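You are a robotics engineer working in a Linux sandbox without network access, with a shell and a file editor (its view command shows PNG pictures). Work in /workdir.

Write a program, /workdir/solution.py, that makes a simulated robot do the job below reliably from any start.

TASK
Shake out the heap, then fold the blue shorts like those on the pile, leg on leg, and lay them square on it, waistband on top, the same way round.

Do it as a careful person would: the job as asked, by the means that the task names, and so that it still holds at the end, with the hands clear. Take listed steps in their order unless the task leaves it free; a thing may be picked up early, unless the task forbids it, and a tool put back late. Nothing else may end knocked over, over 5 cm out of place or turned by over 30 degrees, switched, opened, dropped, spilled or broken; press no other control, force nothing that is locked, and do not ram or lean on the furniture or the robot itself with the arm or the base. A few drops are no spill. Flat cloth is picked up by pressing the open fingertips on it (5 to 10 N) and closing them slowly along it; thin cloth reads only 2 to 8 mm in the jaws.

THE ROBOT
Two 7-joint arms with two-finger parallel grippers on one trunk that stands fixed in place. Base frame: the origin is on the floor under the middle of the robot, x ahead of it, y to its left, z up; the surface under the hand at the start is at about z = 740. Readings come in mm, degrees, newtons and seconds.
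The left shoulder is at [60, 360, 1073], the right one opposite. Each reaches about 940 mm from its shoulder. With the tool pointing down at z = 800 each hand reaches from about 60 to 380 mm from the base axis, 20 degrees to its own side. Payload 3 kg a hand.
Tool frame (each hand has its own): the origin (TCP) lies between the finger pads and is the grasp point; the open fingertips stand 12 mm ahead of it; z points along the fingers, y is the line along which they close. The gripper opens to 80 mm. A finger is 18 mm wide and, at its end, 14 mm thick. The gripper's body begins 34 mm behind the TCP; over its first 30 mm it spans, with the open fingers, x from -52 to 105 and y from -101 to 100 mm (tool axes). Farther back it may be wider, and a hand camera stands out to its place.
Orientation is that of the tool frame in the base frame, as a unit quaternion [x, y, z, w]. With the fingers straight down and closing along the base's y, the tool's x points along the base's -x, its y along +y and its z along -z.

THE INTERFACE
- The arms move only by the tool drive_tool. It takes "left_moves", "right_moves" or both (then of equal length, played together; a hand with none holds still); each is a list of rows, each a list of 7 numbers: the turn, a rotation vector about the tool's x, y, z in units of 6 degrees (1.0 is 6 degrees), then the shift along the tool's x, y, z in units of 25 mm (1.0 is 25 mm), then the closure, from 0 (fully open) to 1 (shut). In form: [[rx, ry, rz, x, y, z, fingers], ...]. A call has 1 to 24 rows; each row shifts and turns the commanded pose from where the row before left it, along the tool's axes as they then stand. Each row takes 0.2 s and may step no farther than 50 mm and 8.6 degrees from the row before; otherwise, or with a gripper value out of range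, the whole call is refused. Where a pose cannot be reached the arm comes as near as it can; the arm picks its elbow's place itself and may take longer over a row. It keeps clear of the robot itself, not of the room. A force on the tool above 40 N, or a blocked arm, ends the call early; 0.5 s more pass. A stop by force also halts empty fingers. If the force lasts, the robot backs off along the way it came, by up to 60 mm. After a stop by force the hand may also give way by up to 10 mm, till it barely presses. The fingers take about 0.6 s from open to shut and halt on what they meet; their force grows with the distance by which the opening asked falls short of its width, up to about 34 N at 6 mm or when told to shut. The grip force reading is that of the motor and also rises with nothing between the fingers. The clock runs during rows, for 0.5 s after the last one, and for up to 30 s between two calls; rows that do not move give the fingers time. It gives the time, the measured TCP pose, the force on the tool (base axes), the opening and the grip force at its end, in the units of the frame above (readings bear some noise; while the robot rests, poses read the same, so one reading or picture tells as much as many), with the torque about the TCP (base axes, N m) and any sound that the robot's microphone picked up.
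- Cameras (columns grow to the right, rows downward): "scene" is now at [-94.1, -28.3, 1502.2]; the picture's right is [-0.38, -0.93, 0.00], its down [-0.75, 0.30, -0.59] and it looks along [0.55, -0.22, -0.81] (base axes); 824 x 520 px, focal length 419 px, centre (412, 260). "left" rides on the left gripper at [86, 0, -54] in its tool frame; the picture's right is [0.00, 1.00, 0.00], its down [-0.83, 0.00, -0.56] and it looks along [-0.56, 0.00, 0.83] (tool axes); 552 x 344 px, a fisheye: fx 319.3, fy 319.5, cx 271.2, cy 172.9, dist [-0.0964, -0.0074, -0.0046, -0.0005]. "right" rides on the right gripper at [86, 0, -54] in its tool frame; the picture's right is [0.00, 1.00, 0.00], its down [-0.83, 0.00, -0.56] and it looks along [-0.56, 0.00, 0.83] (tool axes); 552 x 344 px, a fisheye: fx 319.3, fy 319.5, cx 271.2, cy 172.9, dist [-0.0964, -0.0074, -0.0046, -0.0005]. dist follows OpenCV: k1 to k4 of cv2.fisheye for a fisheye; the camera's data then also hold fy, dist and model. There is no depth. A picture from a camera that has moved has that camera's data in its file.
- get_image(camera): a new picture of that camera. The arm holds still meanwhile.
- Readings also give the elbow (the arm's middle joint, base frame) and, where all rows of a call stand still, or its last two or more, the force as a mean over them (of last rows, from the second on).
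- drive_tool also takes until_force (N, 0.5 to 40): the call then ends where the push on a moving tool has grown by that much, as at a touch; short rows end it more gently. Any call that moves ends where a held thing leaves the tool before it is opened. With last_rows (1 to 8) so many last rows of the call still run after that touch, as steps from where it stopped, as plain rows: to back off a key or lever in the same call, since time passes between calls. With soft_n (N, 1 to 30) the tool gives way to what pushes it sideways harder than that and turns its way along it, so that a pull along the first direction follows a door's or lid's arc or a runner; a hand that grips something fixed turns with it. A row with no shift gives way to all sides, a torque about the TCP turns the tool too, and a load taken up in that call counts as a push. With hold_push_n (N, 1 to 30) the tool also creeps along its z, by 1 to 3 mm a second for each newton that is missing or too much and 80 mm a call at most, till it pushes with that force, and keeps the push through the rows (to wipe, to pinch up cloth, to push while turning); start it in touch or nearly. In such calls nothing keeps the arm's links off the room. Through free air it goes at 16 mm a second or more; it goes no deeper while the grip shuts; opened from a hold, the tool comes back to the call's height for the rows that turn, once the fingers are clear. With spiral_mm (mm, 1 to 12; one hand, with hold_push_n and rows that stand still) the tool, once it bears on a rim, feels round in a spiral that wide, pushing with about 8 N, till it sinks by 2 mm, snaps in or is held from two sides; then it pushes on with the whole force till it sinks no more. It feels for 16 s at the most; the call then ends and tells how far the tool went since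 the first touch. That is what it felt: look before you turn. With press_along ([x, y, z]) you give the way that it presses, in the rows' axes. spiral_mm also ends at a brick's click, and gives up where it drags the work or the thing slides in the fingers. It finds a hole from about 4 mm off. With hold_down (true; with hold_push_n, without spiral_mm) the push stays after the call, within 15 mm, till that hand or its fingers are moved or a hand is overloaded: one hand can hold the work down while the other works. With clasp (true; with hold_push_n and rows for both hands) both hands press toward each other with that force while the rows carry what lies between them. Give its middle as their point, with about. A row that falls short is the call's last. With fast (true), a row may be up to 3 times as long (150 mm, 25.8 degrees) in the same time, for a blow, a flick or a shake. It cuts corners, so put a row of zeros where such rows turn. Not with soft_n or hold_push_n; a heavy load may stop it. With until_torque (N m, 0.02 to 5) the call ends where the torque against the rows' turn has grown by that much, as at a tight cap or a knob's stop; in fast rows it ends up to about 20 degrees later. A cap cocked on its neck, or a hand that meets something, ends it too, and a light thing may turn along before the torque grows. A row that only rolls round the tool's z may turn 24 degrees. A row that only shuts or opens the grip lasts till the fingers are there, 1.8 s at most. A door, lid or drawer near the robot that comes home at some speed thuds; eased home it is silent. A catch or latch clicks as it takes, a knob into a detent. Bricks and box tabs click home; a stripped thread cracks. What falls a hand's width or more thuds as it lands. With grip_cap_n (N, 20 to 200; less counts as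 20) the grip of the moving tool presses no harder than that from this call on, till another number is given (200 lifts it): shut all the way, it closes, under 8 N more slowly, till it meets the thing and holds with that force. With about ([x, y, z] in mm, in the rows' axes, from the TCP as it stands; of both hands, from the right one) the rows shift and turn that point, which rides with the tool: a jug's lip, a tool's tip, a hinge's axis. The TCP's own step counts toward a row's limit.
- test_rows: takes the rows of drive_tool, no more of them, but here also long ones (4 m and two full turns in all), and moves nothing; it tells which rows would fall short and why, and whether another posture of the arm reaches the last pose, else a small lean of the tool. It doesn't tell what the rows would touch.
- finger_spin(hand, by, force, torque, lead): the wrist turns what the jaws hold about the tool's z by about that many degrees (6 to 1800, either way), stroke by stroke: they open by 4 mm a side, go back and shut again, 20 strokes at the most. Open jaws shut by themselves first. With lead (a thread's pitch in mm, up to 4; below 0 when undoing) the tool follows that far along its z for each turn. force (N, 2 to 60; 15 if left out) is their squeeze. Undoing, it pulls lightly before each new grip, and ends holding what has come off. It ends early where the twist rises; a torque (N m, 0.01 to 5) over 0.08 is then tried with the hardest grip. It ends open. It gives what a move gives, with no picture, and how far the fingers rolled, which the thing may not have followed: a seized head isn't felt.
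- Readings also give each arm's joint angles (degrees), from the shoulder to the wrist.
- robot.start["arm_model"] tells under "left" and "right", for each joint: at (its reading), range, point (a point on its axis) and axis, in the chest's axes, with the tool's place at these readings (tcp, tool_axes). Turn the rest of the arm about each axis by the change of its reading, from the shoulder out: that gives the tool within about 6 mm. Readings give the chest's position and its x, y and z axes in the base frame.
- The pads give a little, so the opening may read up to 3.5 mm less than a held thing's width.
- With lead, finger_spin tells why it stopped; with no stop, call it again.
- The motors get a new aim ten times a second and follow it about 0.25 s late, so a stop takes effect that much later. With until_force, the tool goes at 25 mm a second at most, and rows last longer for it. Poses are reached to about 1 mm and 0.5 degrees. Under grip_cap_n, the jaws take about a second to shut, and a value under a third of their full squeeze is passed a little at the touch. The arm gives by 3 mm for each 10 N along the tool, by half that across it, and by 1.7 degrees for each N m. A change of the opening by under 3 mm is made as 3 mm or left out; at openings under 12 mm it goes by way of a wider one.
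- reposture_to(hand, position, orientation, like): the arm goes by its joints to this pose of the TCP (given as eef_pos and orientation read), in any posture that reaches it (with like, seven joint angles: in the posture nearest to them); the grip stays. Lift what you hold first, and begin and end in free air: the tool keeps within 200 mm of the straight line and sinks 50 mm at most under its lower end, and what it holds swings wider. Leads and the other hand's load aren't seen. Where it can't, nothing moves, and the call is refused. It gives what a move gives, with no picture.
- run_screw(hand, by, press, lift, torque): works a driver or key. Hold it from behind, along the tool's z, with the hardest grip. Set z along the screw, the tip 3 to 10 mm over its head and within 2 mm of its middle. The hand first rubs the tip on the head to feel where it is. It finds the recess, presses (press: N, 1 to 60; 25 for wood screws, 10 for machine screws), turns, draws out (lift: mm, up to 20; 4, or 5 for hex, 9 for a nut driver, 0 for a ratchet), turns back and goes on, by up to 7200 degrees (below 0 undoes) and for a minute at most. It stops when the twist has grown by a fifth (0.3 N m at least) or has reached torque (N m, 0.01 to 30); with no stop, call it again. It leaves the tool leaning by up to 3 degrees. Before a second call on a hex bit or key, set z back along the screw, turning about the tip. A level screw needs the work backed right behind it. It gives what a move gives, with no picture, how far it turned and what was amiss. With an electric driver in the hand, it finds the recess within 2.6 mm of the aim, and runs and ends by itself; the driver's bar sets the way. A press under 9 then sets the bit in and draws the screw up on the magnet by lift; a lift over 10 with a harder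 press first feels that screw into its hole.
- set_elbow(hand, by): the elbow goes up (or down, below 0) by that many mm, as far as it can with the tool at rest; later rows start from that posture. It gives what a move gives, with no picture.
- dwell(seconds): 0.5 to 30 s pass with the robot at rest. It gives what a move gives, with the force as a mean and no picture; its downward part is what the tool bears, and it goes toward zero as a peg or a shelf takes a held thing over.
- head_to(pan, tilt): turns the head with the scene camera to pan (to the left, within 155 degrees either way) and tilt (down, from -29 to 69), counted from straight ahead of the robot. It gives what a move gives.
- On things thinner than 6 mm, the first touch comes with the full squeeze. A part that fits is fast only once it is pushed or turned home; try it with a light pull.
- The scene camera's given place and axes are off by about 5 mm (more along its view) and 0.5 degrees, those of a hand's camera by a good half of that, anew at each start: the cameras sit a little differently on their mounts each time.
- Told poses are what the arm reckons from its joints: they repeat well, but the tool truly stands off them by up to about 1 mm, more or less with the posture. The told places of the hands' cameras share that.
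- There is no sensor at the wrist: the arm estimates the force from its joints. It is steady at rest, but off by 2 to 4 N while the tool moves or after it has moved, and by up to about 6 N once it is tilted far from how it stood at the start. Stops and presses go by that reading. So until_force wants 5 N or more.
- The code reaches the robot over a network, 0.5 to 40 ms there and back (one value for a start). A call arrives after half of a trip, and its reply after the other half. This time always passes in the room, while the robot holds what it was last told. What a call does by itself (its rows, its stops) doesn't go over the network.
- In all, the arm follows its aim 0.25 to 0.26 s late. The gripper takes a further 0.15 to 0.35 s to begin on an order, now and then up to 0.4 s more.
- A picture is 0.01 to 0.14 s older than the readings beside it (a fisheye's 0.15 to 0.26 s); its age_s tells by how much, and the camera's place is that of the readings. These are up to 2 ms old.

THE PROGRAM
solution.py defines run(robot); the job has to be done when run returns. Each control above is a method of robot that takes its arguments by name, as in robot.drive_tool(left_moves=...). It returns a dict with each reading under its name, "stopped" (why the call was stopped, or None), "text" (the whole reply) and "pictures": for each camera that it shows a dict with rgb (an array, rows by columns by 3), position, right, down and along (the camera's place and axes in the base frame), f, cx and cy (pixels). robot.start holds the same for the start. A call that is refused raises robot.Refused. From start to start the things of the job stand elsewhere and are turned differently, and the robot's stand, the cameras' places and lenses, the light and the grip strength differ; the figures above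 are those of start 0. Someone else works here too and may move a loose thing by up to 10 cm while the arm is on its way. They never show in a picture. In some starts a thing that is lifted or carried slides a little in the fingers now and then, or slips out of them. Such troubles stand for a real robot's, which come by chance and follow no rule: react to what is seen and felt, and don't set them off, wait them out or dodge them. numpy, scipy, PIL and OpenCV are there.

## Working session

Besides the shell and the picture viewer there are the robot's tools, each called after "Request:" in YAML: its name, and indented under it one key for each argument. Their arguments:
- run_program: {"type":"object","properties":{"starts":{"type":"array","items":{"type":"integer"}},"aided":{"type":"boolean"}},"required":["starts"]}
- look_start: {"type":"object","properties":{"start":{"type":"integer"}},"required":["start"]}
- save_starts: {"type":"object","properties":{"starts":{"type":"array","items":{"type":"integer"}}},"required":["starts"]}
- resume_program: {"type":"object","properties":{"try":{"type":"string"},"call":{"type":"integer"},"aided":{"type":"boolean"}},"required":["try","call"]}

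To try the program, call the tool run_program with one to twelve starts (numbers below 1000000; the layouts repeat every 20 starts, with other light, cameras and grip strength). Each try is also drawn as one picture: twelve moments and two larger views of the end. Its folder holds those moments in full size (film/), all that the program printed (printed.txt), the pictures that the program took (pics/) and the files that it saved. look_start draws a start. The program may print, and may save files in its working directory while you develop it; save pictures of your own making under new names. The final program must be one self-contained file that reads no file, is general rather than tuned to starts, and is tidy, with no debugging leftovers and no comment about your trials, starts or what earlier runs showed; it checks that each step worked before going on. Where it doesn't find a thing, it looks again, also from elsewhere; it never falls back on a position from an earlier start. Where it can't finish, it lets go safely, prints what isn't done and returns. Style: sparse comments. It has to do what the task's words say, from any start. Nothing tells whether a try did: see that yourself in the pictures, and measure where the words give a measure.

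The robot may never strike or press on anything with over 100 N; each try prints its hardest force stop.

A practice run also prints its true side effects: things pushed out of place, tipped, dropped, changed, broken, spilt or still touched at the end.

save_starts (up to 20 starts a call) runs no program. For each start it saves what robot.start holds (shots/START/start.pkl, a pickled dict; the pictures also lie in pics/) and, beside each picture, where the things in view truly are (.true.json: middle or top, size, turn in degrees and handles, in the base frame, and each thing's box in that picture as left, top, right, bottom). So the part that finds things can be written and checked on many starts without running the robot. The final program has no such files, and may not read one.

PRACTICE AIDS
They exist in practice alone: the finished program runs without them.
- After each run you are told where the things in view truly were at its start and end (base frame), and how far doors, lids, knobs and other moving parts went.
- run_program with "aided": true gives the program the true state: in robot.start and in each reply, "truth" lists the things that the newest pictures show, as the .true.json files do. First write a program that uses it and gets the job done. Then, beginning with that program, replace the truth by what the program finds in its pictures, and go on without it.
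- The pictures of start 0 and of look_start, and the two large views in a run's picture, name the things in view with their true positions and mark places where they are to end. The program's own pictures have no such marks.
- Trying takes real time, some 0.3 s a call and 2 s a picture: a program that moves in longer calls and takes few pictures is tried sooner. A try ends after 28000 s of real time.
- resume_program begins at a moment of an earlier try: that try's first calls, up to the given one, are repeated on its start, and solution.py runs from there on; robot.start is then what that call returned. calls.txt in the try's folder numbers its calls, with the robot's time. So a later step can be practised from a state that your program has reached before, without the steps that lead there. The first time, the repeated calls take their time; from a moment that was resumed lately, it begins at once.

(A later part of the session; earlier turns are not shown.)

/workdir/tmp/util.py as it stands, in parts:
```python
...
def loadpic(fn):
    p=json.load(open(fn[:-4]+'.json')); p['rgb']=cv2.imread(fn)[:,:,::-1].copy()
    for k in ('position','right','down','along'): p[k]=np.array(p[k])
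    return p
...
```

Request:
run_program:
  starts: [112,113,114,115,116,117,118,119,100,101,103,105]
  aided: false

```text
start 112: the program ran to its end; ended at 394 s after 202 calls; force stops 0; side effects: none; picture: runs/030_start112/film.png
truly, at the start (base frame, mm): blue work shorts middle [463.0, -174.0, 774.0], its own corners (two of the hem, then the upper outer ends) [[484.0, -218.0, 741.0], [495.0, -105.0, 741.0], [501.0, -96.0, 766.0], [502.0, -213.0, 762.0]], the middle of its top edge [462.0, -90.0, 784.0], 18% lying open; folded work shorts middle [537.0, 194.0, 764.0], turned -76.0 degrees; folded work shorts middle [528.0, 199.0, 748.0], turned -77.0 degrees
truly, at the end (base frame, mm): blue work shorts middle [512.0, 214.0, 783.0], its own corners (two of the hem, then the upper outer ends) [[615.0, 74.0, 787.0], [582.0, 73.0, 777.0], [685.0, 220.0, 797.0], [665.0, 214.0, 788.0]], the middle of its top edge [620.0, 365.0, 791.0], 31% lying open; folded work shorts middle [537.0, 194.0, 764.0], turned -76.0 degrees; folded work shorts middle [528.0, 199.0, 748.0], turned -77.0 degrees
Trying again: the cloth slipped from the right hand.

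start 113: the program ran to its end; ended at 207 s after 112 calls; force stops 0; side effects: none; picture: runs/030_start113/film.png
truly, at the start (base frame, mm): blue work shorts middle [437.0, -156.0, 774.0], its own corners (two of the hem, then the upper outer ends) [[416.0, -112.0, 741.0], [405.0, -224.0, 741.0], [399.0, -234.0, 766.0], [399.0, -117.0, 762.0]], the middle of its top edge [438.0, -239.0, 784.0], 18% lying open; folded work shorts middle [560.0, 153.0, 764.0], turned -95.0 degrees; folded work shorts middle [549.0, 155.0, 748.0], turned -96.0 degrees
truly, at the end (base frame, mm): blue work shorts middle [543.0, 166.0, 783.0], its own corners (two of the hem, then the upper outer ends) [[555.0, -8.0, 772.0], [581.0, -15.0, 780.0], [704.0, 109.0, 782.0], [702.0, 113.0, 796.0]], the middle of its top edge [710.0, 290.0, 785.0], 32% lying open; folded work shorts middle [560.0, 153.0, 764.0], turned -95.0 degrees; folded work shorts middle [549.0, 155.0, 748.0], turned -96.0 degrees

start 114: the program ran to its end; ended at 243 s after 130 calls; force stops 0; side effects: none; picture: runs/030_start114/film.png
truly, at the start (base frame, mm): blue work shorts middle [456.0, -185.0, 773.0], its own corners (two of the hem, then the upper outer ends) [[502.0, -196.0, 741.0], [493.0, -67.0, 741.0], [388.0, -67.0, 745.0], [363.0, -216.0, 742.0]], the middle of its top edge [436.0, -110.0, 741.0], 18% lying open; folded work shorts middle [550.0, 201.0, 764.0], turned -82.0 degrees; folded work shorts middle [542.0, 202.0, 748.0], turned -83.0 degrees
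truly, at the end (base frame, mm): blue work shorts middle [532.0, 219.0, 783.0], its own corners (two of the hem, then the upper outer ends) [[588.0, 57.0, 775.0], [636.0, 66.0, 784.0], [686.0, 179.0, 782.0], [689.0, 207.0, 787.0]], the middle of its top edge [661.0, 367.0, 773.0], 32% lying open; folded work shorts middle [550.0, 202.0, 764.0], turned -82.0 degrees; folded work shorts middle [542.0, 202.0, 748.0], turned -83.0 degrees

start 115: the program ran to its end; ended at 258 s after 134 calls; force stops 0; side effects: none; picture: runs/030_start115/film.png
truly, at the start (base frame, mm): blue work shorts middle [463.0, -174.0, 774.0], its own corners (two of the hem, then the upper outer ends) [[484.0, -218.0, 741.0], [495.0, -105.0, 741.0], [501.0, -96.0, 766.0], [502.0, -213.0, 762.0]], the middle of its top edge [462.0, -90.0, 784.0], 18% lying open; folded work shorts middle [518.0, 186.0, 764.0], turned -100.0 degrees; folded work shorts middle [511.0, 193.0, 748.0], turned -101.0 degrees
truly, at the end (base frame, mm): blue work shorts middle [507.0, 210.0, 782.0], its own corners (two of the hem, then the upper outer ends) [[540.0, 18.0, 783.0], [506.0, 31.0, 774.0], [659.0, 152.0, 792.0], [658.0, 138.0, 777.0]], the middle of its top edge [679.0, 317.0, 785.0], 32% lying open; folded work shorts middle [518.0, 186.0, 764.0], turned -100.0 degrees; folded work shorts middle [511.0, 193.0, 748.0], turned -101.0 degrees

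start 116: the program ran to its end; ended at 489 s after 260 calls; force stops 0; side effects: none; picture: runs/030_start116/film.png
truly, at the start (base frame, mm): blue work shorts middle [456.0, -185.0, 773.0], its own corners (two of the hem, then the upper outer ends) [[502.0, -196.0, 741.0], [493.0, -67.0, 741.0], [388.0, -67.0, 745.0], [363.0, -216.0, 742.0]], the middle of its top edge [436.0, -110.0, 741.0], 18% lying open; folded work shorts middle [501.0, 239.0, 764.0], turned -88.0 degrees; folded work shorts middle [492.0, 235.0, 748.0], turned -90.0 degrees
truly, at the end (base frame, mm): blue work shorts middle [479.0, 253.0, 783.0], its own corners (two of the hem, then the upper outer ends) [[541.0, 85.0, 778.0], [501.0, 73.0, 771.0], [646.0, 220.0, 798.0], [639.0, 216.0, 788.0]], the middle of its top edge [626.0, 389.0, 790.0], 32% lying open; folded work shorts middle [501.0, 239.0, 764.0], turned -88.0 degrees; folded work shorts middle [492.0, 235.0, 748.0], turned -90.0 degrees

start 117: the program ran to its end; ended at 312 s after 166 calls; force stops 0; side effects: none; picture: runs/030_start117/film.png
truly, at the start (base frame, mm): blue work shorts middle [463.0, -174.0, 774.0], its own corners (two of the hem, then the upper outer ends) [[484.0, -218.0, 741.0], [495.0, -105.0, 741.0], [501.0, -96.0, 766.0], [502.0, -213.0, 762.0]], the middle of its top edge [462.0, -90.0, 784.0], 18% lying open; folded work shorts middle [498.0, 180.0, 764.0], turned -89.0 degrees; folded work shorts middle [488.0, 176.0, 748.0], turned -91.0 degrees
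truly, at the end (base frame, mm): blue work shorts middle [485.0, 206.0, 783.0], its own corners (two of the hem, then the upper outer ends) [[543.0, 48.0, 775.0], [560.0, 40.0, 801.0], [638.0, 154.0, 781.0], [642.0, 168.0, 789.0]], the middle of its top edge [627.0, 347.0, 775.0], 31% lying open; folded work shorts middle [498.0, 180.0, 764.0], turned -89.0 degrees; folded work shorts middle [488.0, 176.0, 748.0], turned -91.0 degrees
Trying again: an edge lies out of reach.
Trying again: an edge lies out of reach.

start 118: the program ran to its end; ended at 209 s after 115 calls; force stops 0; side effects: none; picture: runs/030_start118/film.png
truly, at the start (base frame, mm): blue work shorts middle [437.0, -156.0, 774.0], its own corners (two of the hem, then the upper outer ends) [[416.0, -112.0, 741.0], [405.0, -224.0, 741.0], [399.0, -233.0, 766.0], [399.0, -117.0, 762.0]], the middle of its top edge [438.0, -239.0, 784.0], 18% lying open; folded work shorts middle [559.0, 146.0, 764.0], turned -98.0 degrees; folded work shorts middle [550.0, 151.0, 748.0], turned -99.0 degrees
truly, at the end (base frame, mm): blue work shorts middle [541.0, 173.0, 783.0], its own corners (two of the hem, then the upper outer ends) [[548.0, -13.0, 775.0], [583.0, -6.0, 791.0], [696.0, 120.0, 785.0], [688.0, 115.0, 795.0]], the middle of its top edge [702.0, 290.0, 785.0], 31% lying open; folded work shorts middle [559.0, 146.0, 764.0], turned -98.0 degrees; folded work shorts middle [550.0, 151.0, 748.0], turned -99.0 degrees

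start 119: the program ran to its end; ended at 198 s after 114 calls; force stops 0; side effects: none; picture: runs/030_start119/film.png
truly, at the start (base frame, mm): blue work shorts middle [456.0, -185.0, 773.0], its own corners (two of the hem, then the upper outer ends) [[502.0, -196.0, 741.0], [493.0, -67.0, 741.0], [388.0, -67.0, 745.0], [363.0, -216.0, 742.0]], the middle of its top edge [436.0, -110.0, 741.0], 18% lying open; folded work shorts middle [551.0, 195.0, 764.0], turned -90.0 degrees; folded work shorts middle [540.0, 190.0, 748.0], turned -92.0 degrees
truly, at the end (base frame, mm): blue work shorts middle [543.0, 218.0, 783.0], its own corners (two of the hem, then the upper outer ends) [[584.0, 21.0, 762.0], [619.0, 87.0, 776.0], [698.0, 197.0, 797.0], [694.0, 160.0, 793.0]], the middle of its top edge [688.0, 342.0, 772.0], 32% lying open; folded work shorts middle [551.0, 195.0, 764.0], turned -90.0 degrees; folded work shorts middle [540.0, 190.0, 748.0], turned -92.0 degrees

start 100: the program ran to its end; ended at 221 s after 113 calls; force stops 0; side effects: none; picture: runs/030_start100/film.png
truly, at the start (base frame, mm): blue work shorts middle [463.0, -174.0, 774.0], its own corners (two of the hem, then the upper outer ends) [[484.0, -218.0, 741.0], [495.0, -105.0, 741.0], [501.0, -96.0, 766.0], [502.0, -213.0, 762.0]], the middle of its top edge [462.0, -90.0, 784.0], 18% lying open; folded work shorts middle [558.0, 233.0, 764.0], turned -88.0 degrees
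truly, at the end (base frame, mm): blue work shorts middle [544.0, 252.0, 783.0], its own corners (two of the hem, then the upper outer ends) [[593.0, 84.0, 794.0], [571.0, 86.0, 786.0], [702.0, 218.0, 798.0], [699.0, 204.0, 781.0]], the middle of its top edge [688.0, 387.0, 779.0], 31% lying open; folded work shorts middle [558.0, 233.0, 764.0], turned -88.0 degrees; folded work shorts middle [549.0, 230.0, 748.0], turned -90.0 degrees

start 101: the program ran to its end; ended at 964 s after 494 calls; force stops 0; side effects: none; picture: runs/030_start101/film.png
truly, at the start (base frame, mm): blue work shorts middle [444.0, -144.0, 773.0], its own corners (two of the hem, then the upper outer ends) [[398.0, -134.0, 741.0], [407.0, -263.0, 741.0], [512.0, -262.0, 745.0], [537.0, -114.0, 742.0]], the middle of its top edge [464.0, -220.0, 741.0], 18% lying open; folded work shorts middle [498.0, 197.0, 764.0], turned -79.0 degrees; folded work shorts middle [491.0, 199.0, 748.0], turned -81.0 degrees
truly, at the end (base frame, mm): blue work shorts middle [485.0, 218.0, 783.0], its own corners (two of the hem, then the upper outer ends) [[583.0, 58.0, 791.0], [563.0, 56.0, 773.0], [644.0, 204.0, 809.0], [633.0, 208.0, 789.0]], the middle of its top edge [605.0, 372.0, 788.0], 31% lying open; folded work shorts middle [498.0, 197.0, 764.0], turned -79.0 degrees; folded work shorts middle [491.0, 199.0, 748.0], turned -81.0 degrees
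Trying again: an arm is too twisted to come near the trunk.

start 103: the program ran to its end; ended at 861 s after 451 calls; force stops 0; side effects: none; picture: runs/030_start103/film.png
truly, at the start (base frame, mm): blue work shorts middle [463.0, -174.0, 774.0], its own corners (two of the hem, then the upper outer ends) [[484.0, -218.0, 741.0], [495.0, -105.0, 741.0], [501.0, -96.0, 766.0], [502.0, -213.0, 762.0]], the middle of its top edge [462.0, -90.0, 784.0], 18% lying open; folded work shorts middle [548.0, 244.0, 764.0], turned -86.0 degrees; folded work shorts middle [540.0, 243.0, 748.0], turned -87.0 degrees
truly, at the end (base frame, mm): blue work shorts middle [518.0, 262.0, 784.0], its own corners (two of the hem, then the upper outer ends) [[573.0, 90.0, 780.0], [594.0, 89.0, 777.0], [672.0, 243.0, 785.0], [673.0, 234.0, 792.0]], the middle of its top edge [641.0, 411.0, 780.0], 30% lying open; folded work shorts middle [548.0, 245.0, 764.0], turned -86.0 degrees; folded work shorts middle [540.0, 243.0, 748.0], turned -87.0 degrees
Trying again: the left hand fell short.
Not done: the shorts do not lie neatly folded on the pile.

start 105: the program ran to its end; ended at 734 s after 381 calls; force stops 7, the hardest at 40 N; side effects: none; picture: runs/030_start105/film.png
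truly, at the start (base frame, mm): blue work shorts middle [456.0, -185.0, 773.0], its own corners (two of the hem, then the upper outer ends) [[502.0, -196.0, 741.0], [493.0, -67.0, 741.0], [388.0, -67.0, 745.0], [363.0, -216.0, 742.0]], the middle of its top edge [436.0, -110.0, 741.0], 18% lying open; folded work shorts middle [476.0, 155.0, 764.0], turned -93.0 degrees; folded work shorts middle [465.0, 154.0, 748.0], turned -95.0 degrees
truly, at the end (base frame, mm): blue work shorts middle [465.0, 167.0, 782.0], its own corners (two of the hem, then the upper outer ends) [[518.0, -23.0, 774.0], [503.0, 0.0, 773.0], [613.0, 124.0, 795.0], [602.0, 98.0, 782.0]], the middle of its top edge [619.0, 280.0, 781.0], 31% lying open; folded work shorts middle [475.0, 155.0, 764.0], turned -93.0 degrees; folded work shorts middle [465.0, 154.0, 748.0], turned -95.0 degrees
Trying again: the cloth slipped from the right hand.
Trying again: a move was stopped: stopped in row 3 (left hand): the force on the tool passed its limit at 40 N (the readings are from after the stop); the commanded pose is now the measured one.
```

```bash
cd /workdir/tmp; python3 brief.py 030; python3 ends2.py 030
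```

```text
030_start100 
  #3 heap 48  p6.8 t242 p3.4 t572 p3.0 p4.2/3.0 s537 
  #50 tips 177  p2.3/4.2 s333 
  #72 waist 222 [363 283 -8 222 478 341 242 182 471 333 232 182] p3.4/8.4 
  #91 legs 117 [464 117 190 241 270 312 4] p8.0/8.0 laid#105(6.8/6.8) END#113 [25 4 9 2 17 19]
030_start101 
  #3 heap 46  p6.2 t420 p3.8 t523 p3.5 p3.0/3.5 s541 
  #51 tips 152  p3.4/4.6 s541 
  #73 hems 189  p1.9/0.0 p1.8 p1.8/1.1 p1.8 p1.8/1.9 s314 
  #106 waist 224 [364 285 -8 224 481 349 247 187 489 342 232 190] p2.2/7.7>2.2/3.0 
  #125 legs 116 [463 116 196 235 265 300 6] p8.6/5.1>3.7/4.2 laid#139(3.5/4.2) END#147 [22 14 14 -5 -10 15]REJ p4.0 fetch#153(4.0) 
  #161 fetched 52  p9.6 t226 p3.7 t493 p3.5 p1.8/3.5 s544 
  #207 tips 124  p3.5/2.6 s543 
  #228 hems 176  p2.2/8.5 s325 
  #249 waist 200 [357 284 -4 200 473 347 247 184 473 279 167 183] p3.2/4.2 s542 
  #270 hems 187  p8.2/3.0>2.7/2.9 s328 
  #291 waist 195 [354 282 -6 195 465 306 195 185 484 303 188 187] p3.8/3.5 s538 
  #312 hems 187  p6.6/10.4 p2.7/2.7 s329 
  #335 waist 215 [364 283 -4 215 474 343 242 182 481 315 200 188] p3.5/3.5 s540 
  #357 hems 198  p2.9/2.9 s325 
  #378 waist 211 [354 283 -2 211 466 320 210 188 488 334 230 188] p6.6/3.8>4.8/3.7 
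  #398 setback 113  p8.2 t549 p5.0 p5.0 p3.5/5.0 s539 
  #430 tips 182  p4.3/2.7 s331 
  #453 waist 230 [365 284 -5 230 481 347 245 184 484 349 251 186] p2.2/4.6 
  #472 legs 114 [462 114 187 237 269 314 3] p7.4/3.4>4.3/3.4 laid#486(4.2/3.4) END#494 [23 3 17 4 1 16]
030_start103 
  #3 heap 51  p3.8 t277 p3.8 t543 p3.5 p4.3/3.5 s537 
  #49 tips 188  p2.4/8.9>2.2/1.9 s346 
  #70 waist 230 [372 286 -7 230 481 350 243 191 486 340 244 189] p2.7/4.3 
  #89 legs 119 [472 119 192 240 264 308 2] p7.8/6.5>5.7/3.8 laid#103(4.9/3.8) END#111 [3 9 -7 7 -9 12]REJ p8.6 fetch#117(8.6) 
  #125 fetched 58  p9.2 t275 p3.5 t561 p3.2 p2.7/3.2 s539 
  #172 tips 194  p6.2/2.2>2.4/1.9 s355 
  #193 waist 231 [376 287 -10 231 488 355 255 188 488 345 253 189] p4.3/4.6 
  #212 legs 116 [466 116 192 238 266 314 2] p10.8/8.6>6.2/8.4 laid#226(4.9/7.3) END#234 [13 10 -3 4 -8 12]REJ p8.4 fetch#240(8.4) 
  #248 fetched 53  p8.6 t166 t267 p3.0 t403 p6.8>3.0 t392 p3.0 t459 p3.0 p3.0 p3.8/3.0 s543 
  #335 tips 132  !338 the left hand fell short goal [358 -246 851] 
  #341 setback 130  p7.6 t335 p8.4>4.6 t484 p4.3 p3.5/4.3 s540 
  #387 tips 165  p1.9/1.9 s332 
  #408 waist 234 [363 289 -11 234 486 340 242 183 484 352 255 191] p6.5/3.2>2.7/3.0 
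  #427 legs 119 [475 119 185 236 265 311 3] p17.3 p6.8/7.3>6.2/5.7 laid#442(5.9/5.4) END#450 [2 14 -8 0 16 16]REJ
030_start105 
  #3 heap 45  p8.9 t245 p2.6 t513 p2.6 p8.1/2.6>3.3/2.6 s538 
  #50 tips 160  p7.4/4.1 p7.0/4.1 p7.4/0.0 p3.7 p3.7 p3.7/0.0 p3.7/0.0 p3.7 p3.7/3.0 !79 slip right hand goal [500 -25 1310] [500 -535 1310] 
  #87 setback 50  p4.4 t203 p3.7 t569 p3.3 p3.3/3.3 s535 
  #133 tips 168  p3.0/1.9 s347 
  #154 waist 227 [374 288 -9 227 487 346 244 186 482 345 239 190] p2.6/3.0 
  #173 legs 117 [460 117 192 242 268 313 3] p13.3/7.4 laid#187(12.6/6.7) END#195 [9 20 -1 -2 17 21]REJ p6.7 fetch#201(6.7) 
  #209 fetched 50  p8.1 t186 t254 p5.9>4.1 t299 p3.7 t600 !264 a move was stopped: stopped in row 3 (left hand): the force on the tool passed its limit a goal [467 -28 759] 
  #271 setback 58  p9.2 t367 p6.7>4.1 t509 p4.1 p3.7/4.1 s541 
  #318 tips 179  p8.5/3.3>3.0/3.3 s318 
  #340 waist 229 [375 284 -7 229 481 343 245 182 486 347 255 181] p3.3/3.3 
  #359 legs 119 [464 119 191 244 273 313 2] p11.5/7.4 laid#373(10.4/5.2) END#381 [15 4 6 -9 19 20]
030_start112 
  #3 heap 50  p8.5 t280 p3.9 t502 p3.2 p3.2/3.2 s538 
  #49 tips 171  p3.6/0.0 p3.2 p3.2 p3.2/3.6 s521 
  #78 hems 139  p1.0 !87 slip right hand goal [430 -280 1470] 
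  #91 setback 64  p10.0 p4.8 t394 p3.7 t586 p3.7 p7.1/3.7>4.6/3.7 s539 
  #139 tips 195  p2.0/2.0 s322 
  #160 waist 224 [341 287 -16 224 484 344 242 188 493 344 237 190] p3.7/3.1 
  #179 legs 117 [466 117 185 238 267 312 7] p9.9/7.3>8.3/7.0 laid#194(4.6/6.3) END#202 [21 11 17 -1 -4 16]
030_start113 
  #3 heap 49  p7.4 t303 p3.5 t571 p3.1 p4.3/3.1 s534 
  #50 tips 179  p7.8/2.0 s331 
  #71 waist 226 [358 289 -3 226 474 330 234 179 481 348 247 185] p2.3/7.8>2.3/3.1 
  #90 legs 117 [464 117 186 240 270 316 2] p3.9/3.9 laid#104(3.5/3.5) END#112 [24 10 16 -5 16 20]
030_start114 
  #3 heap 44  p4.6 t265 p6.4>3.1 t439 p3.7 t535 p3.7 p3.7 p2.6/3.7 s539 
  #66 tips 174  p2.2/2.2 s347 
  #88 waist 231 [375 282 -6 231 475 347 250 184 473 345 250 183] p2.6/3.7 
  #108 legs 117 [464 117 192 240 263 305 3] p12.8/4.0 laid#122(11.0/3.7) END#130 [13 15 3 3 6 18]
030_start115 
  #3 heap 48  p3.8 t311 p3.8 t561 p2.9 p3.8/2.9 s539 
  #50 tips 122  p3.5/4.5 s539 
  #72 hems 187  p2.6/2.9 s315 
  #93 waist 219 [365 286 -1 219 478 349 250 182 489 328 219 187] p2.6/3.5 
  #112 legs 116 [464 116 187 238 269 309 3] p7.7/9.0>4.8/4.2 laid#126(4.5/3.8) END#134 [21 7 8 4 4 10]
030_start116 
  #3 heap 44  p6.4 t243 p2.6 t492 p2.6 p3.8/2.6 s542 
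  #49 tips 175  p2.2/2.2 s343 
  #70 waist 226 [364 283 -7 226 481 348 238 190 481 339 247 186] p2.8/4.1 
  #89 legs 115 [454 115 193 239 267 312 7] p7.3/3.6 laid#104(6.4/3.5) END#112 [23 13 21 2 -2 19]REJ p7.4 fetch#118(7.4) 
  #126 fetched 52  p4.6 t125 t238 p4.1 t399 p3.4 t566 p3.2 p2.9/3.2 s537 
  #198 tips 195  p1.9/1.9 s341 
  #219 waist 227 [366 283 -12 227 481 349 251 185 481 346 246 187] p2.8/6.6>2.8/3.1 
  #238 legs 114 [458 114 200 234 267 311 4] p11.0/7.1>8.2/6.7 laid#252(8.0/4.1) END#260 [17 13 12 -7 9 17]
030_start117 
  #3 heap 49  p7.6 t247 p1.9 t605 p2.0 p3.1/2.0 s537 
  #50 tips 193  
  #53 setback 192  
  #56 heap 193  p7.1 t348 p6.2>4.3 t550 p4.3 p3.9/4.3 s538 
  #102 tips 184  p3.1/2.5 s336 
  #123 waist 231 [372 289 -5 231 486 349 251 184 478 349 237 188] p2.6/7.2 
  #142 legs 118 [473 118 186 240 271 317 4] p16.9 p5.1/6.9 laid#158(4.1/6.4) END#166 [20 -0 9 6 -1 12]
030_start118 
  #3 heap 47  p8.8 t310 p2.8 t579 p2.8 p3.8/2.8 s539 
  #51 tips 183  p9.0/6.6 p2.0/1.8 s325 
  #73 waist 229 [365 291 -9 229 471 332 235 185 487 348 246 188] p2.8/4.8 
  #92 legs 117 [470 117 195 236 264 309 2] p7.0/7.6>5.2/6.2 laid#107(5.0/4.0) END#115 [15 11 -1 2 6 12]
030_start119 
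  #3 heap 44  p3.6 t273 p3.2 t617 p2.9 p3.2/2.9 s537 
  #49 tips 186  p7.2/9.7 p2.9/2.2 s313 
  #71 waist 227 [359 288 -12 227 483 344 240 184 482 334 235 184] p8.3/8.3>2.5/7.9 
  #90 legs 123 [462 123 195 260 289 332 5] p17.3 p3.2/2.5 laid#106(3.2/2.5) END#114 [26 -3 11 6 11 13]
```

View /workdir/tmp/o.png

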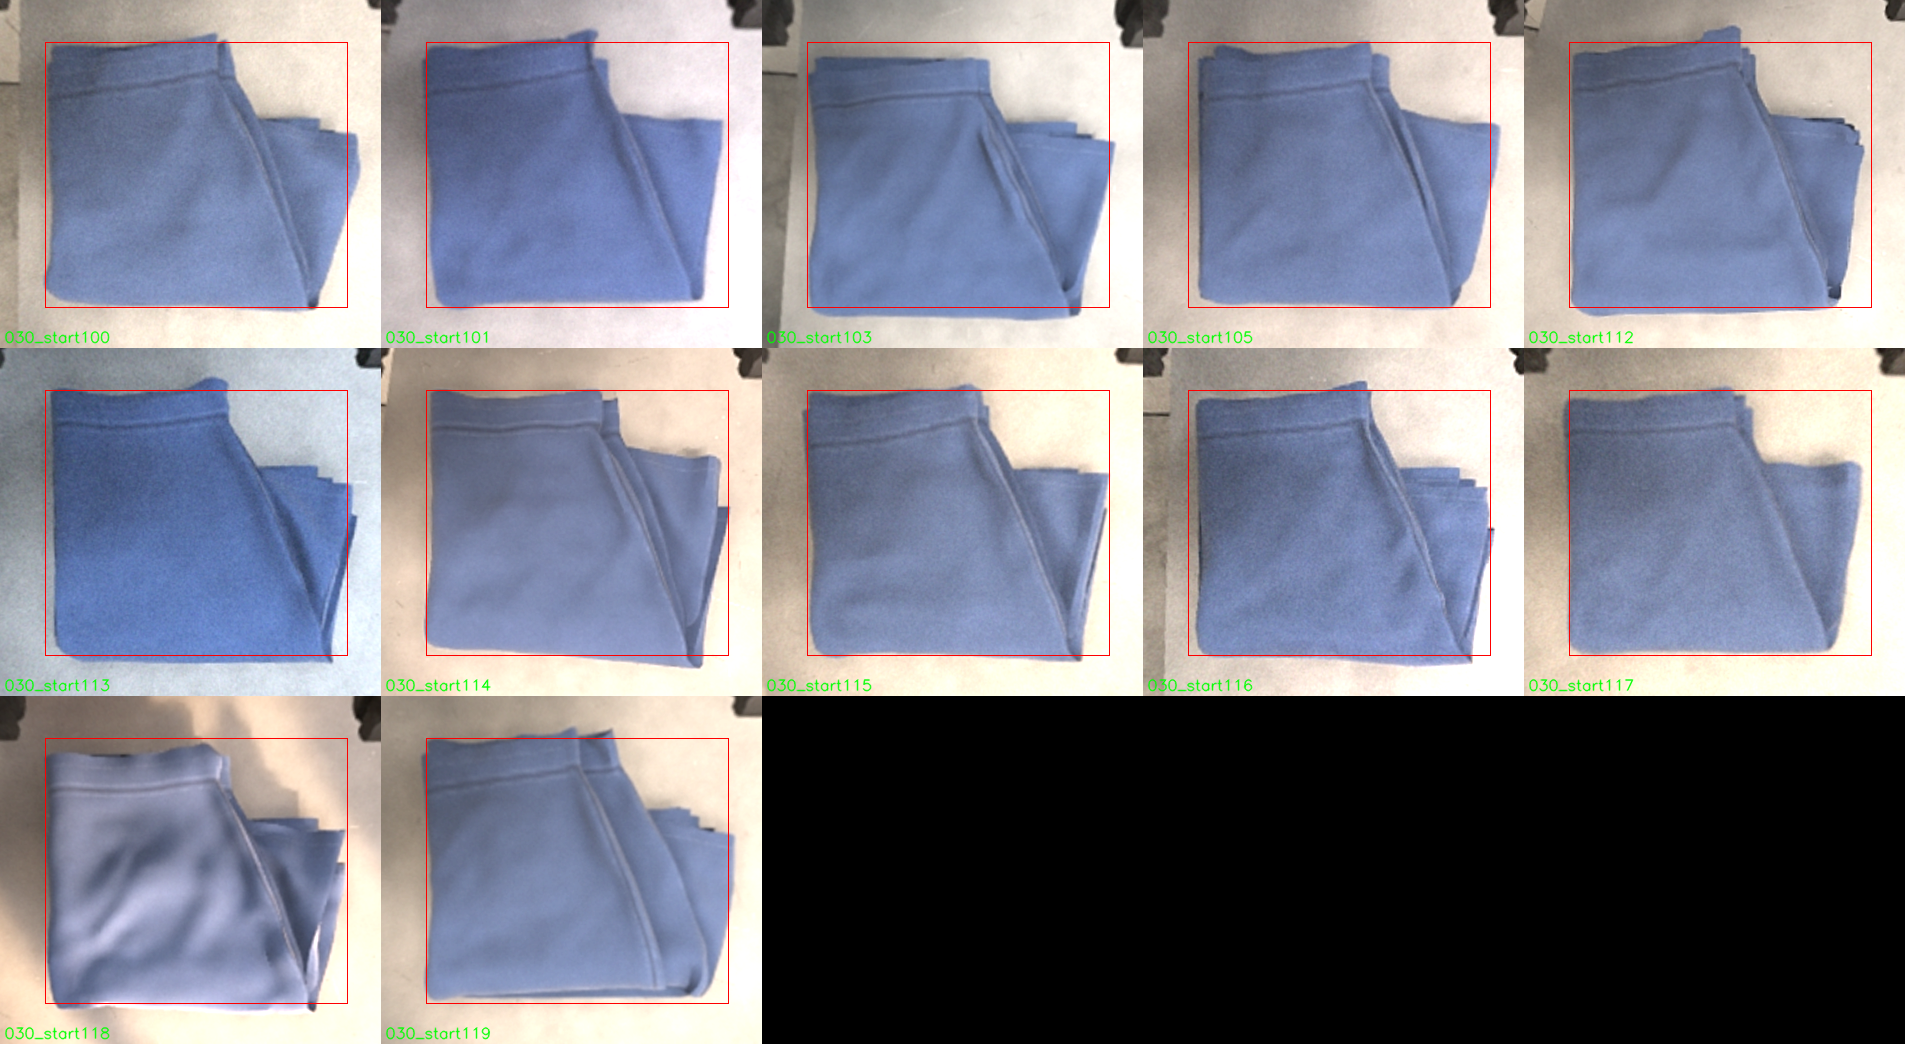

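```bash
cd /workdir/runs/030_start105; grep -n "note\|SETBACK\|^pinch\|^tug" log.txt | awk -F'n=' '{print}' | sed -n '14,62p' | cut -c1-260; echo ...; grep -n -B8 -A3 "a move was stopped" log.txt | cut -c1-300
```

```text
41:   note t=107.8 ['stopped in row 2 (right hand): the force on the tool passed its limit at 40 N (the readings are from after the stop); the commanded pose is now the measured one']
42:pinch t=108 n=60 L[756 -21 762] w7.4 F[1 -0 3] R[290 -414 756] w4.1 F[-3 2 2]
43:   note t=108.4 ['stopped in row 1 (right hand): the force on the tool passed its limit at 40 N (the readings are from after the stop); the commanded pose is now the measured one']
44:pinch t=108 n=61 L[756 -22 762] w7.0 F[1 0 2] R[290 -414 755] w4.1 F[-1 1 -0]
45:   note t=109.5 ['stopped in row 1 (right hand): the force on the tool passed its limit at 40 N (the readings are from after the stop); the commanded pose is now the measured one']
46:pinch t=110 n=62 L[756 -22 762] w7.4 F[2 0 3] R[290 -414 755] w0.0 F[-1 1 1]
50:pinch t=115 n=67 L[756 -22 785] w3.7 F[-0 0 -0] R[304 -410 754] w53.6 F[-2 2 11]
51:   note t=116.6 ['stopped in row 3 (right hand): the force on the tool passed its limit at 40 N (the readings are from after the stop); the commanded pose is now the measured one']
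52:pinch t=117 n=68 L[756 -22 784] w3.7 F[-1 1 -1] R[304 -410 755] w27.4 F[-0 0 -0]
53:   note t=118.0 ['stopped in row 2 (right hand): the force on the tool passed its limit at 40 N (the readings are from after the stop); the commanded pose is now the measured one']
54:pinch t=118 n=69 L[756 -22 785] w3.7 F[-1 0 0] R[305 -409 755] w0.0 F[-4 1 1]
55:pinch t=119 n=70 L[756 -22 785] w3.7 F[-1 0 -0] R[305 -409 755] w0.0 F[-2 0 8]
59:pinch t=124 n=75 L[756 -22 785] w3.7 F[-0 1 -0] R[313 -408 756] w53.6 F[-1 1 18]
60:pinch t=132 n=76 L[756 -22 785] w3.7 F[1 0 -0] R[313 -408 756] w3.0 F[-4 3 18]
62:tug t=133 n=77 L[756 -22 784] w3.7 F[1 1 -0] R[312 -408 779] w3.0 F[-1 0 -1]
63:SETBACK the cloth slipped from the right hand goal [500 -25 1310] [500 -535 1310] t=136 n=79 L[544 -24 1239] w3.7 F[0 0 -2] R[468 -511 1238] w0.0 F[-2 1 1]
64:   note t=136.5 ['stopped in row 6 (right hand): the held thing left the tool; the commanded pose is now the measured one']
67:   note t=158.3 ["stopped in row 14 (right hand): the force on the tool changed by as much as was asked; the commanded pose now lies on the row's line, as far along as the tool got"]
68:pinch t=160 n=93 L[391 232 1128] w79.9 F[1 2 0] R[524 -309 772] w56.2 F[1 2 6]
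69:pinch t=163 n=94 L[391 232 1128] w79.9 F[1 2 0] R[524 -308 770] w4.4 F[-1 2 7]
74:pinch t=185 n=107 L[390 231 1128] w79.9 F[0 0 -0] R[617 -417 757] w53.3 F[-3 -0 8]
75:pinch t=192 n=108 L[390 231 1129] w79.9 F[-0 0 -0] R[618 -418 756] w3.7 F[-0 -2 8]
77:tug t=193 n=109 L[390 231 1128] w79.9 F[-0 0 -0] R[616 -418 775] w3.3 F[0 2 -1]
82:pinch t=212 n=120 L[373 -138 754] w53.6 F[0 4 10] R[761 -549 952] w3.3 F[-2 2 -1]
83:pinch t=219 n=121 L[372 -139 755] w3.3 F[2 0 8] R[761 -549 952] w3.3 F[-2 2 -1]
85:tug t=221 n=122 L[372 -137 774] w3.3 F[2 1 -1] R[762 -549 951] w3.3 F[-2 2 -1]
101:pinch t=259 n=141 L[327 -126 755] w49.6 F[2 3 7] R[301 -462 759] w50.0 F[-0 2 8]
102:pinch t=266 n=142 L[327 -127 756] w3.0 F[0 -1 7] R[302 -461 758] w1.9 F[1 2 10]
104:tug t=267 n=143 L[327 -126 776] w3.0 F[-0 -0 -1] R[301 -460 780] w1.9 F[-1 0 -0]
106:   note t=274.0 ["stopped in row 17 (right hand): the force on the tool changed by as much as was asked; the commanded pose now lies on the row's line, as far along as the tool got"]
121:pinch t=299 n=162 L[308 24 754] w50.0 F[-1 4 7] R[740 -97 755] w50.0 F[-4 2 5]
122:pinch t=306 n=163 L[309 23 754] w2.6 F[1 4 8] R[740 -97 755] w3.0 F[-1 1 8]
124:tug t=307 n=164 L[308 25 776] w2.6 F[1 1 0] R[738 -98 774] w3.0 F[-0 0 -1]
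135:pinch t=332 n=182 L[501 -131 755] w43.7 F[-1 3 9] R[505 -366 755] w58.1 F[-3 0 10]
136:pinch t=336 n=183 L[500 -136 756] w13.3 F[1 -8 9] R[506 -360 756] w7.4 F[-2 12 9]
138:tug t=337 n=184 L[499 -136 775] w12.9 F[0 -11 -1] R[504 -361 776] w7.0 F[0 14 -2]
145:   note t=363.0 ["stopped in row 9 (left hand): the force on the tool changed by as much as was asked; the commanded pose now lies on the row's line, as far along as the tool got"]
146:pinch t=364 n=200 L[475 210 794] w55.9 F[-0 3 7] R[322 -301 1249] w79.9 F[-3 -0 1]
147:pinch t=372 n=201 L[476 210 794] w6.7 F[1 2 8] R[322 -301 1249] w79.9 F[-3 -0 1]
151:   note t=394.7 ["stopped in row 13 (right hand): the force on the tool changed by as much as was asked; the commanded pose now lies on the row's line, as far along as the tool got"]
152:pinch t=396 n=215 L[387 228 1131] w79.9 F[1 1 -1] R[526 -304 770] w55.9 F[-2 0 6]
153:pinch t=404 n=216 L[387 228 1131] w79.9 F[1 1 -1] R[525 -304 763] w8.1 F[-1 1 8]
160:pinch t=446 n=237 L[389 231 1129] w79.9 F[0 0 0] R[554 -403 758] w53.6 F[-4 0 7]
161:pinch t=453 n=238 L[389 231 1129] w79.9 F[0 0 -0] R[555 -402 758] w5.9 F[-2 -3 8]
163:tug t=454 n=239 L[390 230 1129] w79.9 F[0 0 -0] R[553 -403 778] w4.1 F[-1 1 1]
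168:pinch t=476 n=252 L[389 231 1129] w79.9 F[1 0 -1] R[529 -358 754] w53.3 F[-4 0 9]
169:pinch t=483 n=253 L[389 231 1129] w79.9 F[1 0 -0] R[530 -358 755] w3.7 F[0 -0 8]
171:tug t=484 n=254 L[389 231 1129] w79.9 F[1 0 -0] R[528 -358 773] w3.0 F[-1 2 -0]
175:SETBACK a move was stopped: stopped in row 3 (left hand): the force on the tool passed its limit a goal [467 -28 759] t=502 n=264 L[468 -28 783] w54.0 F[1 1 -0] R[762 -547 949] w3.0 F[-2 2 -0]
...
167-J pinch n=251 L[389 231 1129] q[1 -36 16 142 11 77 12] e[-63 341 1375] R[528 -358 760] q[4 26 -3 141 4 14 -70] e[272 -350 1321]
168-pinch t=476 n=252 L[389 231 1129] w79.9 F[1 0 -1] R[529 -358 754] w53.3 F[-4 0 9]
169-pinch t=483 n=253 L[389 231 1129] w79.9 F[1 0 -0] R[530 -358 755] w3.7 F[0 -0 8]
170-J pinch n=254 L[389 231 1129] q[1 -36 16 142 11 77 12] e[-63 341 1375] R[528 -358 773] q[4 23 -3 142 4 15 -69] e[261 -351 1330]
171-tug t=484 n=254 L[389 231 1129] w79.9 F[1 0 -0] R[528 -358 773] w3.0 F[-1 2 -0]
172-J elbow n=259 L[389 231 1129] q[2 -36 16 142 11 77 12] e[-62 341 1375] R[762 -547 949] q[-8 39 -9 80 6 62 -63] e[318 -411 1267]
173-trail 600 t=499 n=261 L[334 -105 1099] w79.9 F[1 2 -0] R[761 -547 949] w3.0 F[-2 3 -0]
174-J pinch n=262 L[458 -31 851] q[17 24 27 125 -19 34 72] e[238 268 1331] R[762 -547 949] q[-8 39 -9 80 6 62 -63] e[318 -411 1267]
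175:SETBACK a move was stopped: stopped in row 3 (left hand): the force on the tool passed its limit a goal [467 -28 759] t=502 n=264 L[468 -28 783] w54.0 F[1 1 -0] R[762 -547 949] w3.0 F[-2 2 -0]
176-   note t=501.7 ['stopped in row 3 (left hand): the force on the tool passed its limit at 40 N (the readings are from after the stop); the commanded pose is now the measured one']
177-pile [351. 318.] -3.8 269 304 t=514 n=270 L[390 230 1130] w79.9 F[0 1 -1] R[321 -300 1251] w79.5 F[-2 0 -2]
178-look setback 58  t=514 n=271 L[390 230 1130] w79.9 F[0 1 -1] R[321 -300 1251] w79.5 F[-2 0 -2]
```

```bash
cd /workdir/tmp; cat util.py | head -60; cat seq.py; cat lk.py; cat fpin.py
```

```text
import pickle, cv2, numpy as np, json
def project(p, P):
    d=np.asarray(P,float)-np.asarray(p['position'])
    x,y,z=d@np.asarray(p['right']),d@np.asarray(p['down']),d@np.asarray(p['along'])
    if p.get('model')=='fisheye':
        r=np.hypot(x,y)+1e-9; t=np.arctan2(r,z); k=p['dist']
        td=t*(1+k[0]*t**2+k[1]*t**4+k[2]*t**6+k[3]*t**8)
        td=np.where(t>1.3,10,td)
        return np.stack([p['cx']+p['f']*td*x/r,p['cy']+p['fy']*td*y/r],-1)
    return np.stack([p['cx']+p['f']*x/z,p['cy']+p['f']*y/z],-1)
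def ortho(p,z=740,x0=100,x1=950,y0=-750,y1=600,s=1.0,grid=True):
    xs=np.arange(x1,x0,-s); ys=np.arange(y1,y0,-s)
    X,Y=np.meshgrid(xs,ys,indexing='ij')
    uv=project(p,np.stack([X,Y,np.full_like(X,z)],-1)).astype(np.float32)
    im=cv2.remap(np.ascontiguousarray(p['rgb'][:,:,::-1]),uv[...,0],uv[...,1],cv2.INTER_CUBIC)
    if grid:
        for x in range(int(np.ceil(x0/100))*100,int(x1),100):
            r=int((x1-x)/s); cv2.line(im,(0,r),(12,r),(0,255,255),1); cv2.putText(im,str(x),(14,r+4),0,.4,(0,255,255),1)
            for y in range(int(np.ceil(y0/100))*100,int(y1),100):
                c=int((y1-y)/s); cv2.drawMarker(im,(c,r),(0,255,255),cv2.MARKER_CROSS,5,1)
        for y in range(int(np.ceil(y0/100))*100,int(y1),100):
            c=int((y1-y)/s); cv2.putText(im,str(y),(c-12,12),0,.4,(0,255,255),1)
    return im
def start(i): return pickle.load(open(f'/workdir/shots/{i}/start.pkl','rb'))
def loadpic(fn):
    p=json.load(open(fn[:-4]+'.json')); p['rgb']=cv2.imread(fn)[:,:,::-1].copy()
    for k in ('position','right','down','along'): p[k]=np.array(p[k])
    return p
def sheet(ims,cols,fn='/workdir/tmp/o.png',labels=None):
    h=max(i.shape[0] for i in ims); w=max(i.shape[1] for i in ims)
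    rows=-(-len(ims)//cols); g=np.zeros((rows*h,cols*w,3),np.uint8)
    for k,i in enumerate(ims):
        if i.ndim==2: i=cv2.cvtColor(i,cv2.COLOR_GRAY2BGR)
        g[k//cols*h:k//cols*h+i.shape[0],k%cols*w:k%cols*w+i.shape[1]]=i
        if labels: cv2.putText(g,str(labels[k]),(k%cols*w+4,k//cols*h+i.shape[0]-6),0,.5,(0,255,0),1,cv2.LINE_AA)
    cv2.imwrite(fn,g)
def bright(im,t=170):
    return cv2.convertScaleAbs(im,alpha=t/max(np.percentile(im[im.max(-1)>5],70),1))
import sys,glob
from util import *
d=glob.glob(f'/workdir/runs/{sys.argv[1]}_*')[0]
fs=[f for f in sorted(glob.glob(d+'/pics/*.png'))]
fs=eval('fs['+(sys.argv[2] if len(sys.argv)>2 else ':')+']')
ims=[]
for f in fs:
    im=bright(cv2.imread(f),140)
    if 'scene' in f: im=cv2.resize(im[30:400,130:724],(552,344))
    ims.append(cv2.resize(im,None,fx=.8,fy=.8,interpolation=cv2.INTER_AREA))
sheet(ims,4,labels=[f.split('/')[-1] for f in fs])
import sys,glob,re
from util import *
# lk.py RUN regex-on-look-line [starts]
ims=[];lb=[]
for d in sorted(glob.glob(f'/workdir/runs/{sys.argv[1]}*'),key=lambda d:int(d.split('start')[1])):
    if len(sys.argv)>3 and d.split('start')[1] not in sys.argv[3].split(','): continue
    log=open(d+'/log.txt').read()
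    looks=[l for l in log.split('\n') if l.startswith('look')]
    ps=[p for p in map(loadpic,sorted(glob.glob(d+'/pics/*right.png'))[1:]) if p['position'][2]>1290]
    for k,(l,p) in enumerate(zip(looks,ps)):
        nxt=looks[k+1].split()[1] if k+1<len(looks) else 'end'
        if re.search(sys.argv[2],l.split(' t=')[0][5:]+' >'+nxt):
            ims.append(bright(ortho(p,748,220,830,-640,60,1.8,False),150)); lb.append(d.split('start')[1]+' '+re.search(r'n=\d+',l)[0]+' '+' '.join(l.split()[1:3])+'>'+nxt)
sheet(ims,5,labels=lb)
import sys,glob,re
from util import *
ims=[];lb=[]
for d in sorted(glob.glob(f'/workdir/runs/{sys.argv[1]}*'),key=lambda d:int(d.split('start')[1])):
    log=open(d+'/log.txt').read()
    if '\nlaid' not in log: continue
    looks=[l.split()[1] for l in log.split('\n') if l.startswith('look')]
    ps=[p for p in map(loadpic,sorted(glob.glob(d+'/pics/*right.png'))[1:]) if p['position'][2]>1290]
    k=len(looks)-1-looks[::-1].index('legs')
    p=ps[k]; ims.append(bright(ortho(p,755,250,800,-480,-60,1.1,False))); lb.append(d.split('/')[-1])
sheet(ims,5,labels=lb)
```

```bash
cd /workdir/runs/030_start105; sed -n 30,44p log.txt | cut -c1-220; ls pics | tr '\n' ' '; cd /workdir/tmp; python3 - <<'E'
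from util import *
import glob
d='/workdir/runs/030_start105/pics/'
fs=sorted(glob.glob(d+'*.png'))
for f in fs:
    p=loadpic(f); print(f.split('/')[-1],p['position'].round(),p['along'].round(2))
E
```

```text
J sweep_off n=47 L[730 -20 767] q[22 66 12 60 -14 55 -55] e[351 221 1127] R[730 -559 765] q[-7 52 -11 88 13 41 -114] e[354 -412 1206]
J sweep_off n=48 L[770 -20 765] q[22 72 12 52 -14 51 -56] e[355 223 1096] R[770 -559 763] q[-8 59 -11 75 12 48 -112] e[367 -417 1169]
look tips 160  t=95 n=50 L[390 230 1130] w79.9 F[2 2 -1] R[320 -301 1250] w79.5 F[-1 2 0]
J pinch n=51 L[390 230 1130] q[14 -35 6 142 5 76 17] e[-51 379 1380] R[301 -427 851] q[53 -39 -84 164 -42 59 -135] e[8 -563 1324]
J elbow n=52 L[390 230 1130] q[14 -35 6 142 5 76 17] e[-51 379 1380] R[300 -427 850] q[35 -16 -59 166 -14 48 -157] e[62 -445 1388]
J pinch n=53 L[769 10 850] q[21 55 8 69 -4 47 -18] e[343 242 1186] R[300 -427 851] q[35 -16 -59 166 -14 48 -157] e[62 -446 1388]
J elbow n=54 L[769 11 850] q[21 55 8 69 -4 47 -18] e[343 242 1186] R[300 -427 851] q[35 -16 -59 166 -14 48 -157] e[62 -446 1388]
J pinch n=57 L[754 -17 762] q[23 65 7 65 -5 41 -16] e[351 223 1131] R[290 -417 759] q[37 18 -42 164 41 32 -196] e[219 -310 1354]
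pinch t=105 n=58 L[755 -18 760] w54.0 F[-0 3 7] R[289 -416 755] w53.3 F[0 -2 10]
   note t=106.2 ['stopped in row 2 (right hand): the force on the tool passed its limit at 40 N (the readings are from after the stop); the commanded pose is now the measured one']
pinch t=106 n=59 L[755 -20 761] w32.9 F[-0 1 2] R[290 -416 756] w31.8 F[-0 1 2]
   note t=107.8 ['stopped in row 2 (right hand): the force on the tool passed its limit at 40 N (the readings are from after the stop); the commanded pose is now the measured one']
pinch t=108 n=60 L[756 -21 762] w7.4 F[1 -0 3] R[290 -414 756] w4.1 F[-3 2 2]
   note t=108.4 ['stopped in row 1 (right hand): the force on the tool passed its limit at 40 N (the readings are from after the stop); the commanded pose is now the measured one']
pinch t=108 n=61 L[756 -22 762] w7.0 F[1 0 2] R[290 -414 755] w4.1 F[-1 1 -0]
000_left.json 000_left.png 000_right.json 000_right.png 000_scene.json 000_scene.png 002_left.json 002_left.png 003_right.json 003_right.png 005_right.json 005_right.png 023_left.json 023_left.png 028_right.json 028_right.png 042_left.json 042_left.png 044_left.json 044_left.png 066_right.json 066_right.png 072_left.json 072_left.png 073_right.json 073_right.png 083_right.json 083_right.png 093_right.json 093_right.png 109_left.json 109_left.png 110_right.json 110_right.png 112_right.json 112_right.png 127_left.json 127_left.png 131_right.json 131_right.png 145_left.json 145_left.png 147_left.json 147_left.png 165_right.json 165_right.png 170_left.json 170_left.png 171_right.json 171_right.png 189_right.json 189_right.png 194_left.json 194_left.png 195_right.json 195_right.png 203_left.json 203_left.png 204_right.json 204_right.png 210_right.json 210_right.png 211_left.json 211_left.png 216_left.json 216_left.png 217_right.json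 217_right.png 231_left.json 231_left.png 233_left.json 233_left.png 234_left.json 234_left.png 248_left.json 248_left.png 249_right.json 249_right.png 251_right.json 251_right.png 264_left.json 264_left.png 273_left.json 273_left.png 277_right.json 277_right.png 289_left.json 289_left.png 293_right.json 293_right.png 305_left.json 305_left.png 307_left.json 307_left.png 315_left.json 315_left.png 316_right.json 316_right.png 318_right.json 318_right.png 332_left.json 332_left.png 336_right.json 336_right.png 348_left.json 348_left.png 350_left.json 350_left.png 366_right.json 366_right.png 371_left.json 371_left.png 372_right.json 372_right.png 390_right.json 390_right.png 395_left.json 395_left.png 396_right.json 396_right.png 403_left.json 403_left.png 404_right.json 404_right.png 409_right.json 409_right.png 410_left.json 410_left.png 416_left.json 416_left.png 417_right.json 417_right.png 430_left.json 430_left.png 432_left.json 432_left.png 000_left.png [ 396.   55. 1073.] [ 0.56  0.   -0.83]
000_right.png [ 418. -435. 1150.] [ 0.56  0.   -0.83]
000_scene.png [ -92.  -27. 1504.] [ 0.57 -0.21 -0.8 ]
002_left.png [ 308.  229. 1190.] [ 0.5   0.   -0.87]
003_right.png [ 236. -299. 1307.] [ 0.53 -0.   -0.85]
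005_right.png [ 386. -168. 1084.] [ 0.56 -0.   -0.83]
023_left.png [ 274.  -38. 1145.] [ 0.43 -0.48 -0.77]
028_right.png [ 542. -418.  905.] [ 0.41  0.39 -0.83]
042_left.png [ 274.  -38. 1145.] [ 0.44 -0.48 -0.76]
044_left.png [ 367. -194.  906.] [ 0.48  0.3  -0.83]
066_right.png [ 235. -300. 1307.] [ 0.54 -0.   -0.84]
072_left.png [703.  76. 889.] [ 0.49 -0.49 -0.72]
073_right.png [ 387. -479.  864.] [-0.74  0.44 -0.51]
083_right.png [ 389. -481.  865.] [-0.74  0.43 -0.52]
093_right.png [ 389. -481.  865.] [-0.73  0.43 -0.52]
109_left.png [ 310.  232. 1189.] [ 0.5  -0.01 -0.87]
110_right.png [ 235. -300. 1308.] [ 0.53  0.   -0.85]
112_right.png [ 499. -212. 1084.] [ 0.56  0.   -0.83]
127_left.png [ 274.  -38. 1145.] [ 0.43 -0.48 -0.77]
131_right.png [ 537. -458.  905.] [ 0.47  0.31 -0.83]
145_left.png [ 274.  -38. 1144.] [ 0.43 -0.48 -0.76]
147_left.png [ 283. -165.  906.] [ 0.54  0.15 -0.83]
165_right.png [ 234. -302. 1305.] [ 0.54  0.   -0.84]
170_left.png [329. -24. 905.] [-0.01 -0.56 -0.83]
171_right.png [ 324. -579.  866.] [-0.18  0.82 -0.54]
189_right.png [ 233. -300. 1304.] [ 0.54  0.   -0.84]
194_left.png [198.  34. 905.] [ 0.56 -0.04 -0.83]
195_right.png [668. -91. 904.] [ 0.56 -0.04 -0.83]
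203_left.png [ 241. -326.  886.] [ 0.55  0.01 -0.84]
204_right.png [ 641. -204.  870.] [ 0.56  0.01 -0.83]
210_right.png [ 236. -298. 1309.] [ 0.53 -0.   -0.85]
211_left.png [ 309.  229. 1189.] [ 0.5   0.   -0.87]
216_left.png [ 413. -117.  906.] [ 0.57 -0.03 -0.82]
217_right.png [ 420. -391.  906.] [ 0.56  0.09 -0.82]
231_left.png [ 309.  230. 1191.] [ 0.5   0.   -0.87]
233_left.png [ 433.  168. 1221.] [ 0.15 -0.02 -0.99]
234_left.png [ 433.  168. 1222.] [ 0.15 -0.02 -0.99]
248_left.png [ 305.  228. 1191.] [ 0.51  0.   -0.86]
249_right.png [ 236. -298. 1307.] [ 0.53 -0.   -0.85]
251_right.png [ 496. -221. 1084.] [ 0.56  0.01 -0.83]
264_left.png [ 274.  -38. 1146.] [ 0.43 -0.48 -0.77]
273_left.png [ 274.  -37. 1145.] [ 0.43 -0.48 -0.77]
277_right.png [ 495. -458.  906.] [ 0.4   0.39 -0.83]
289_left.png [ 274.  -38. 1146.] [ 0.43 -0.48 -0.76]
293_right.png [ 492. -443.  904.] [ 0.22  0.52 -0.82]
305_left.png [ 273.  -37. 1145.] [ 0.43 -0.48 -0.77]
307_left.png [375. -52. 905.] [ 0.55  0.13 -0.83]
315_left.png [ 309.  228. 1190.] [ 0.5   0.01 -0.86]
316_right.png [ 237. -299. 1308.] [ 0.53 -0.   -0.85]
318_right.png [ 449. -361. 1083.] [ 0.55  0.   -0.83]
332_left.png [ 275.  -38. 1146.] [ 0.43 -0.48 -0.77]
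336_right.png [ 496. -262.  906.] [ 0.53  0.19 -0.83]
348_left.png [ 274.  -37. 1145.] [ 0.43 -0.48 -0.76]
350_left.png [ 377. -195.  905.] [ 0.47  0.31 -0.83]
366_right.png [ 236. -300. 1305.] [ 0.54  0.   -0.84]
371_left.png [302. -85. 906.] [ 0.07 -0.56 -0.82]
372_right.png [ 414. -613.  906.] [-0.18  0.53 -0.83]
390_right.png [ 234. -298. 1305.] [ 0.54 -0.   -0.84]
395_left.png [210.  -3. 906.] [ 0.56 -0.02 -0.83]
396_right.png [ 676. -116.  906.] [ 0.56 -0.02 -0.83]
403_left.png [ 241. -326.  882.] [ 0.55  0.01 -0.84]
404_right.png [ 643. -204.  868.] [ 0.57  0.   -0.82]
409_right.png [ 238. -300. 1310.] [ 0.53 -0.   -0.85]
410_left.png [ 307.  229. 1190.] [ 0.51 -0.   -0.86]
416_left.png [ 410. -116.  905.] [ 0.57 -0.02 -0.82]
417_right.png [ 416. -395.  904.] [ 0.55  0.09 -0.83]
430_left.png [ 310.  229. 1190.] [ 0.5  -0.   -0.86]
432_left.png [ 434.  167. 1221.] [ 0.14 -0.01 -0.99]
```

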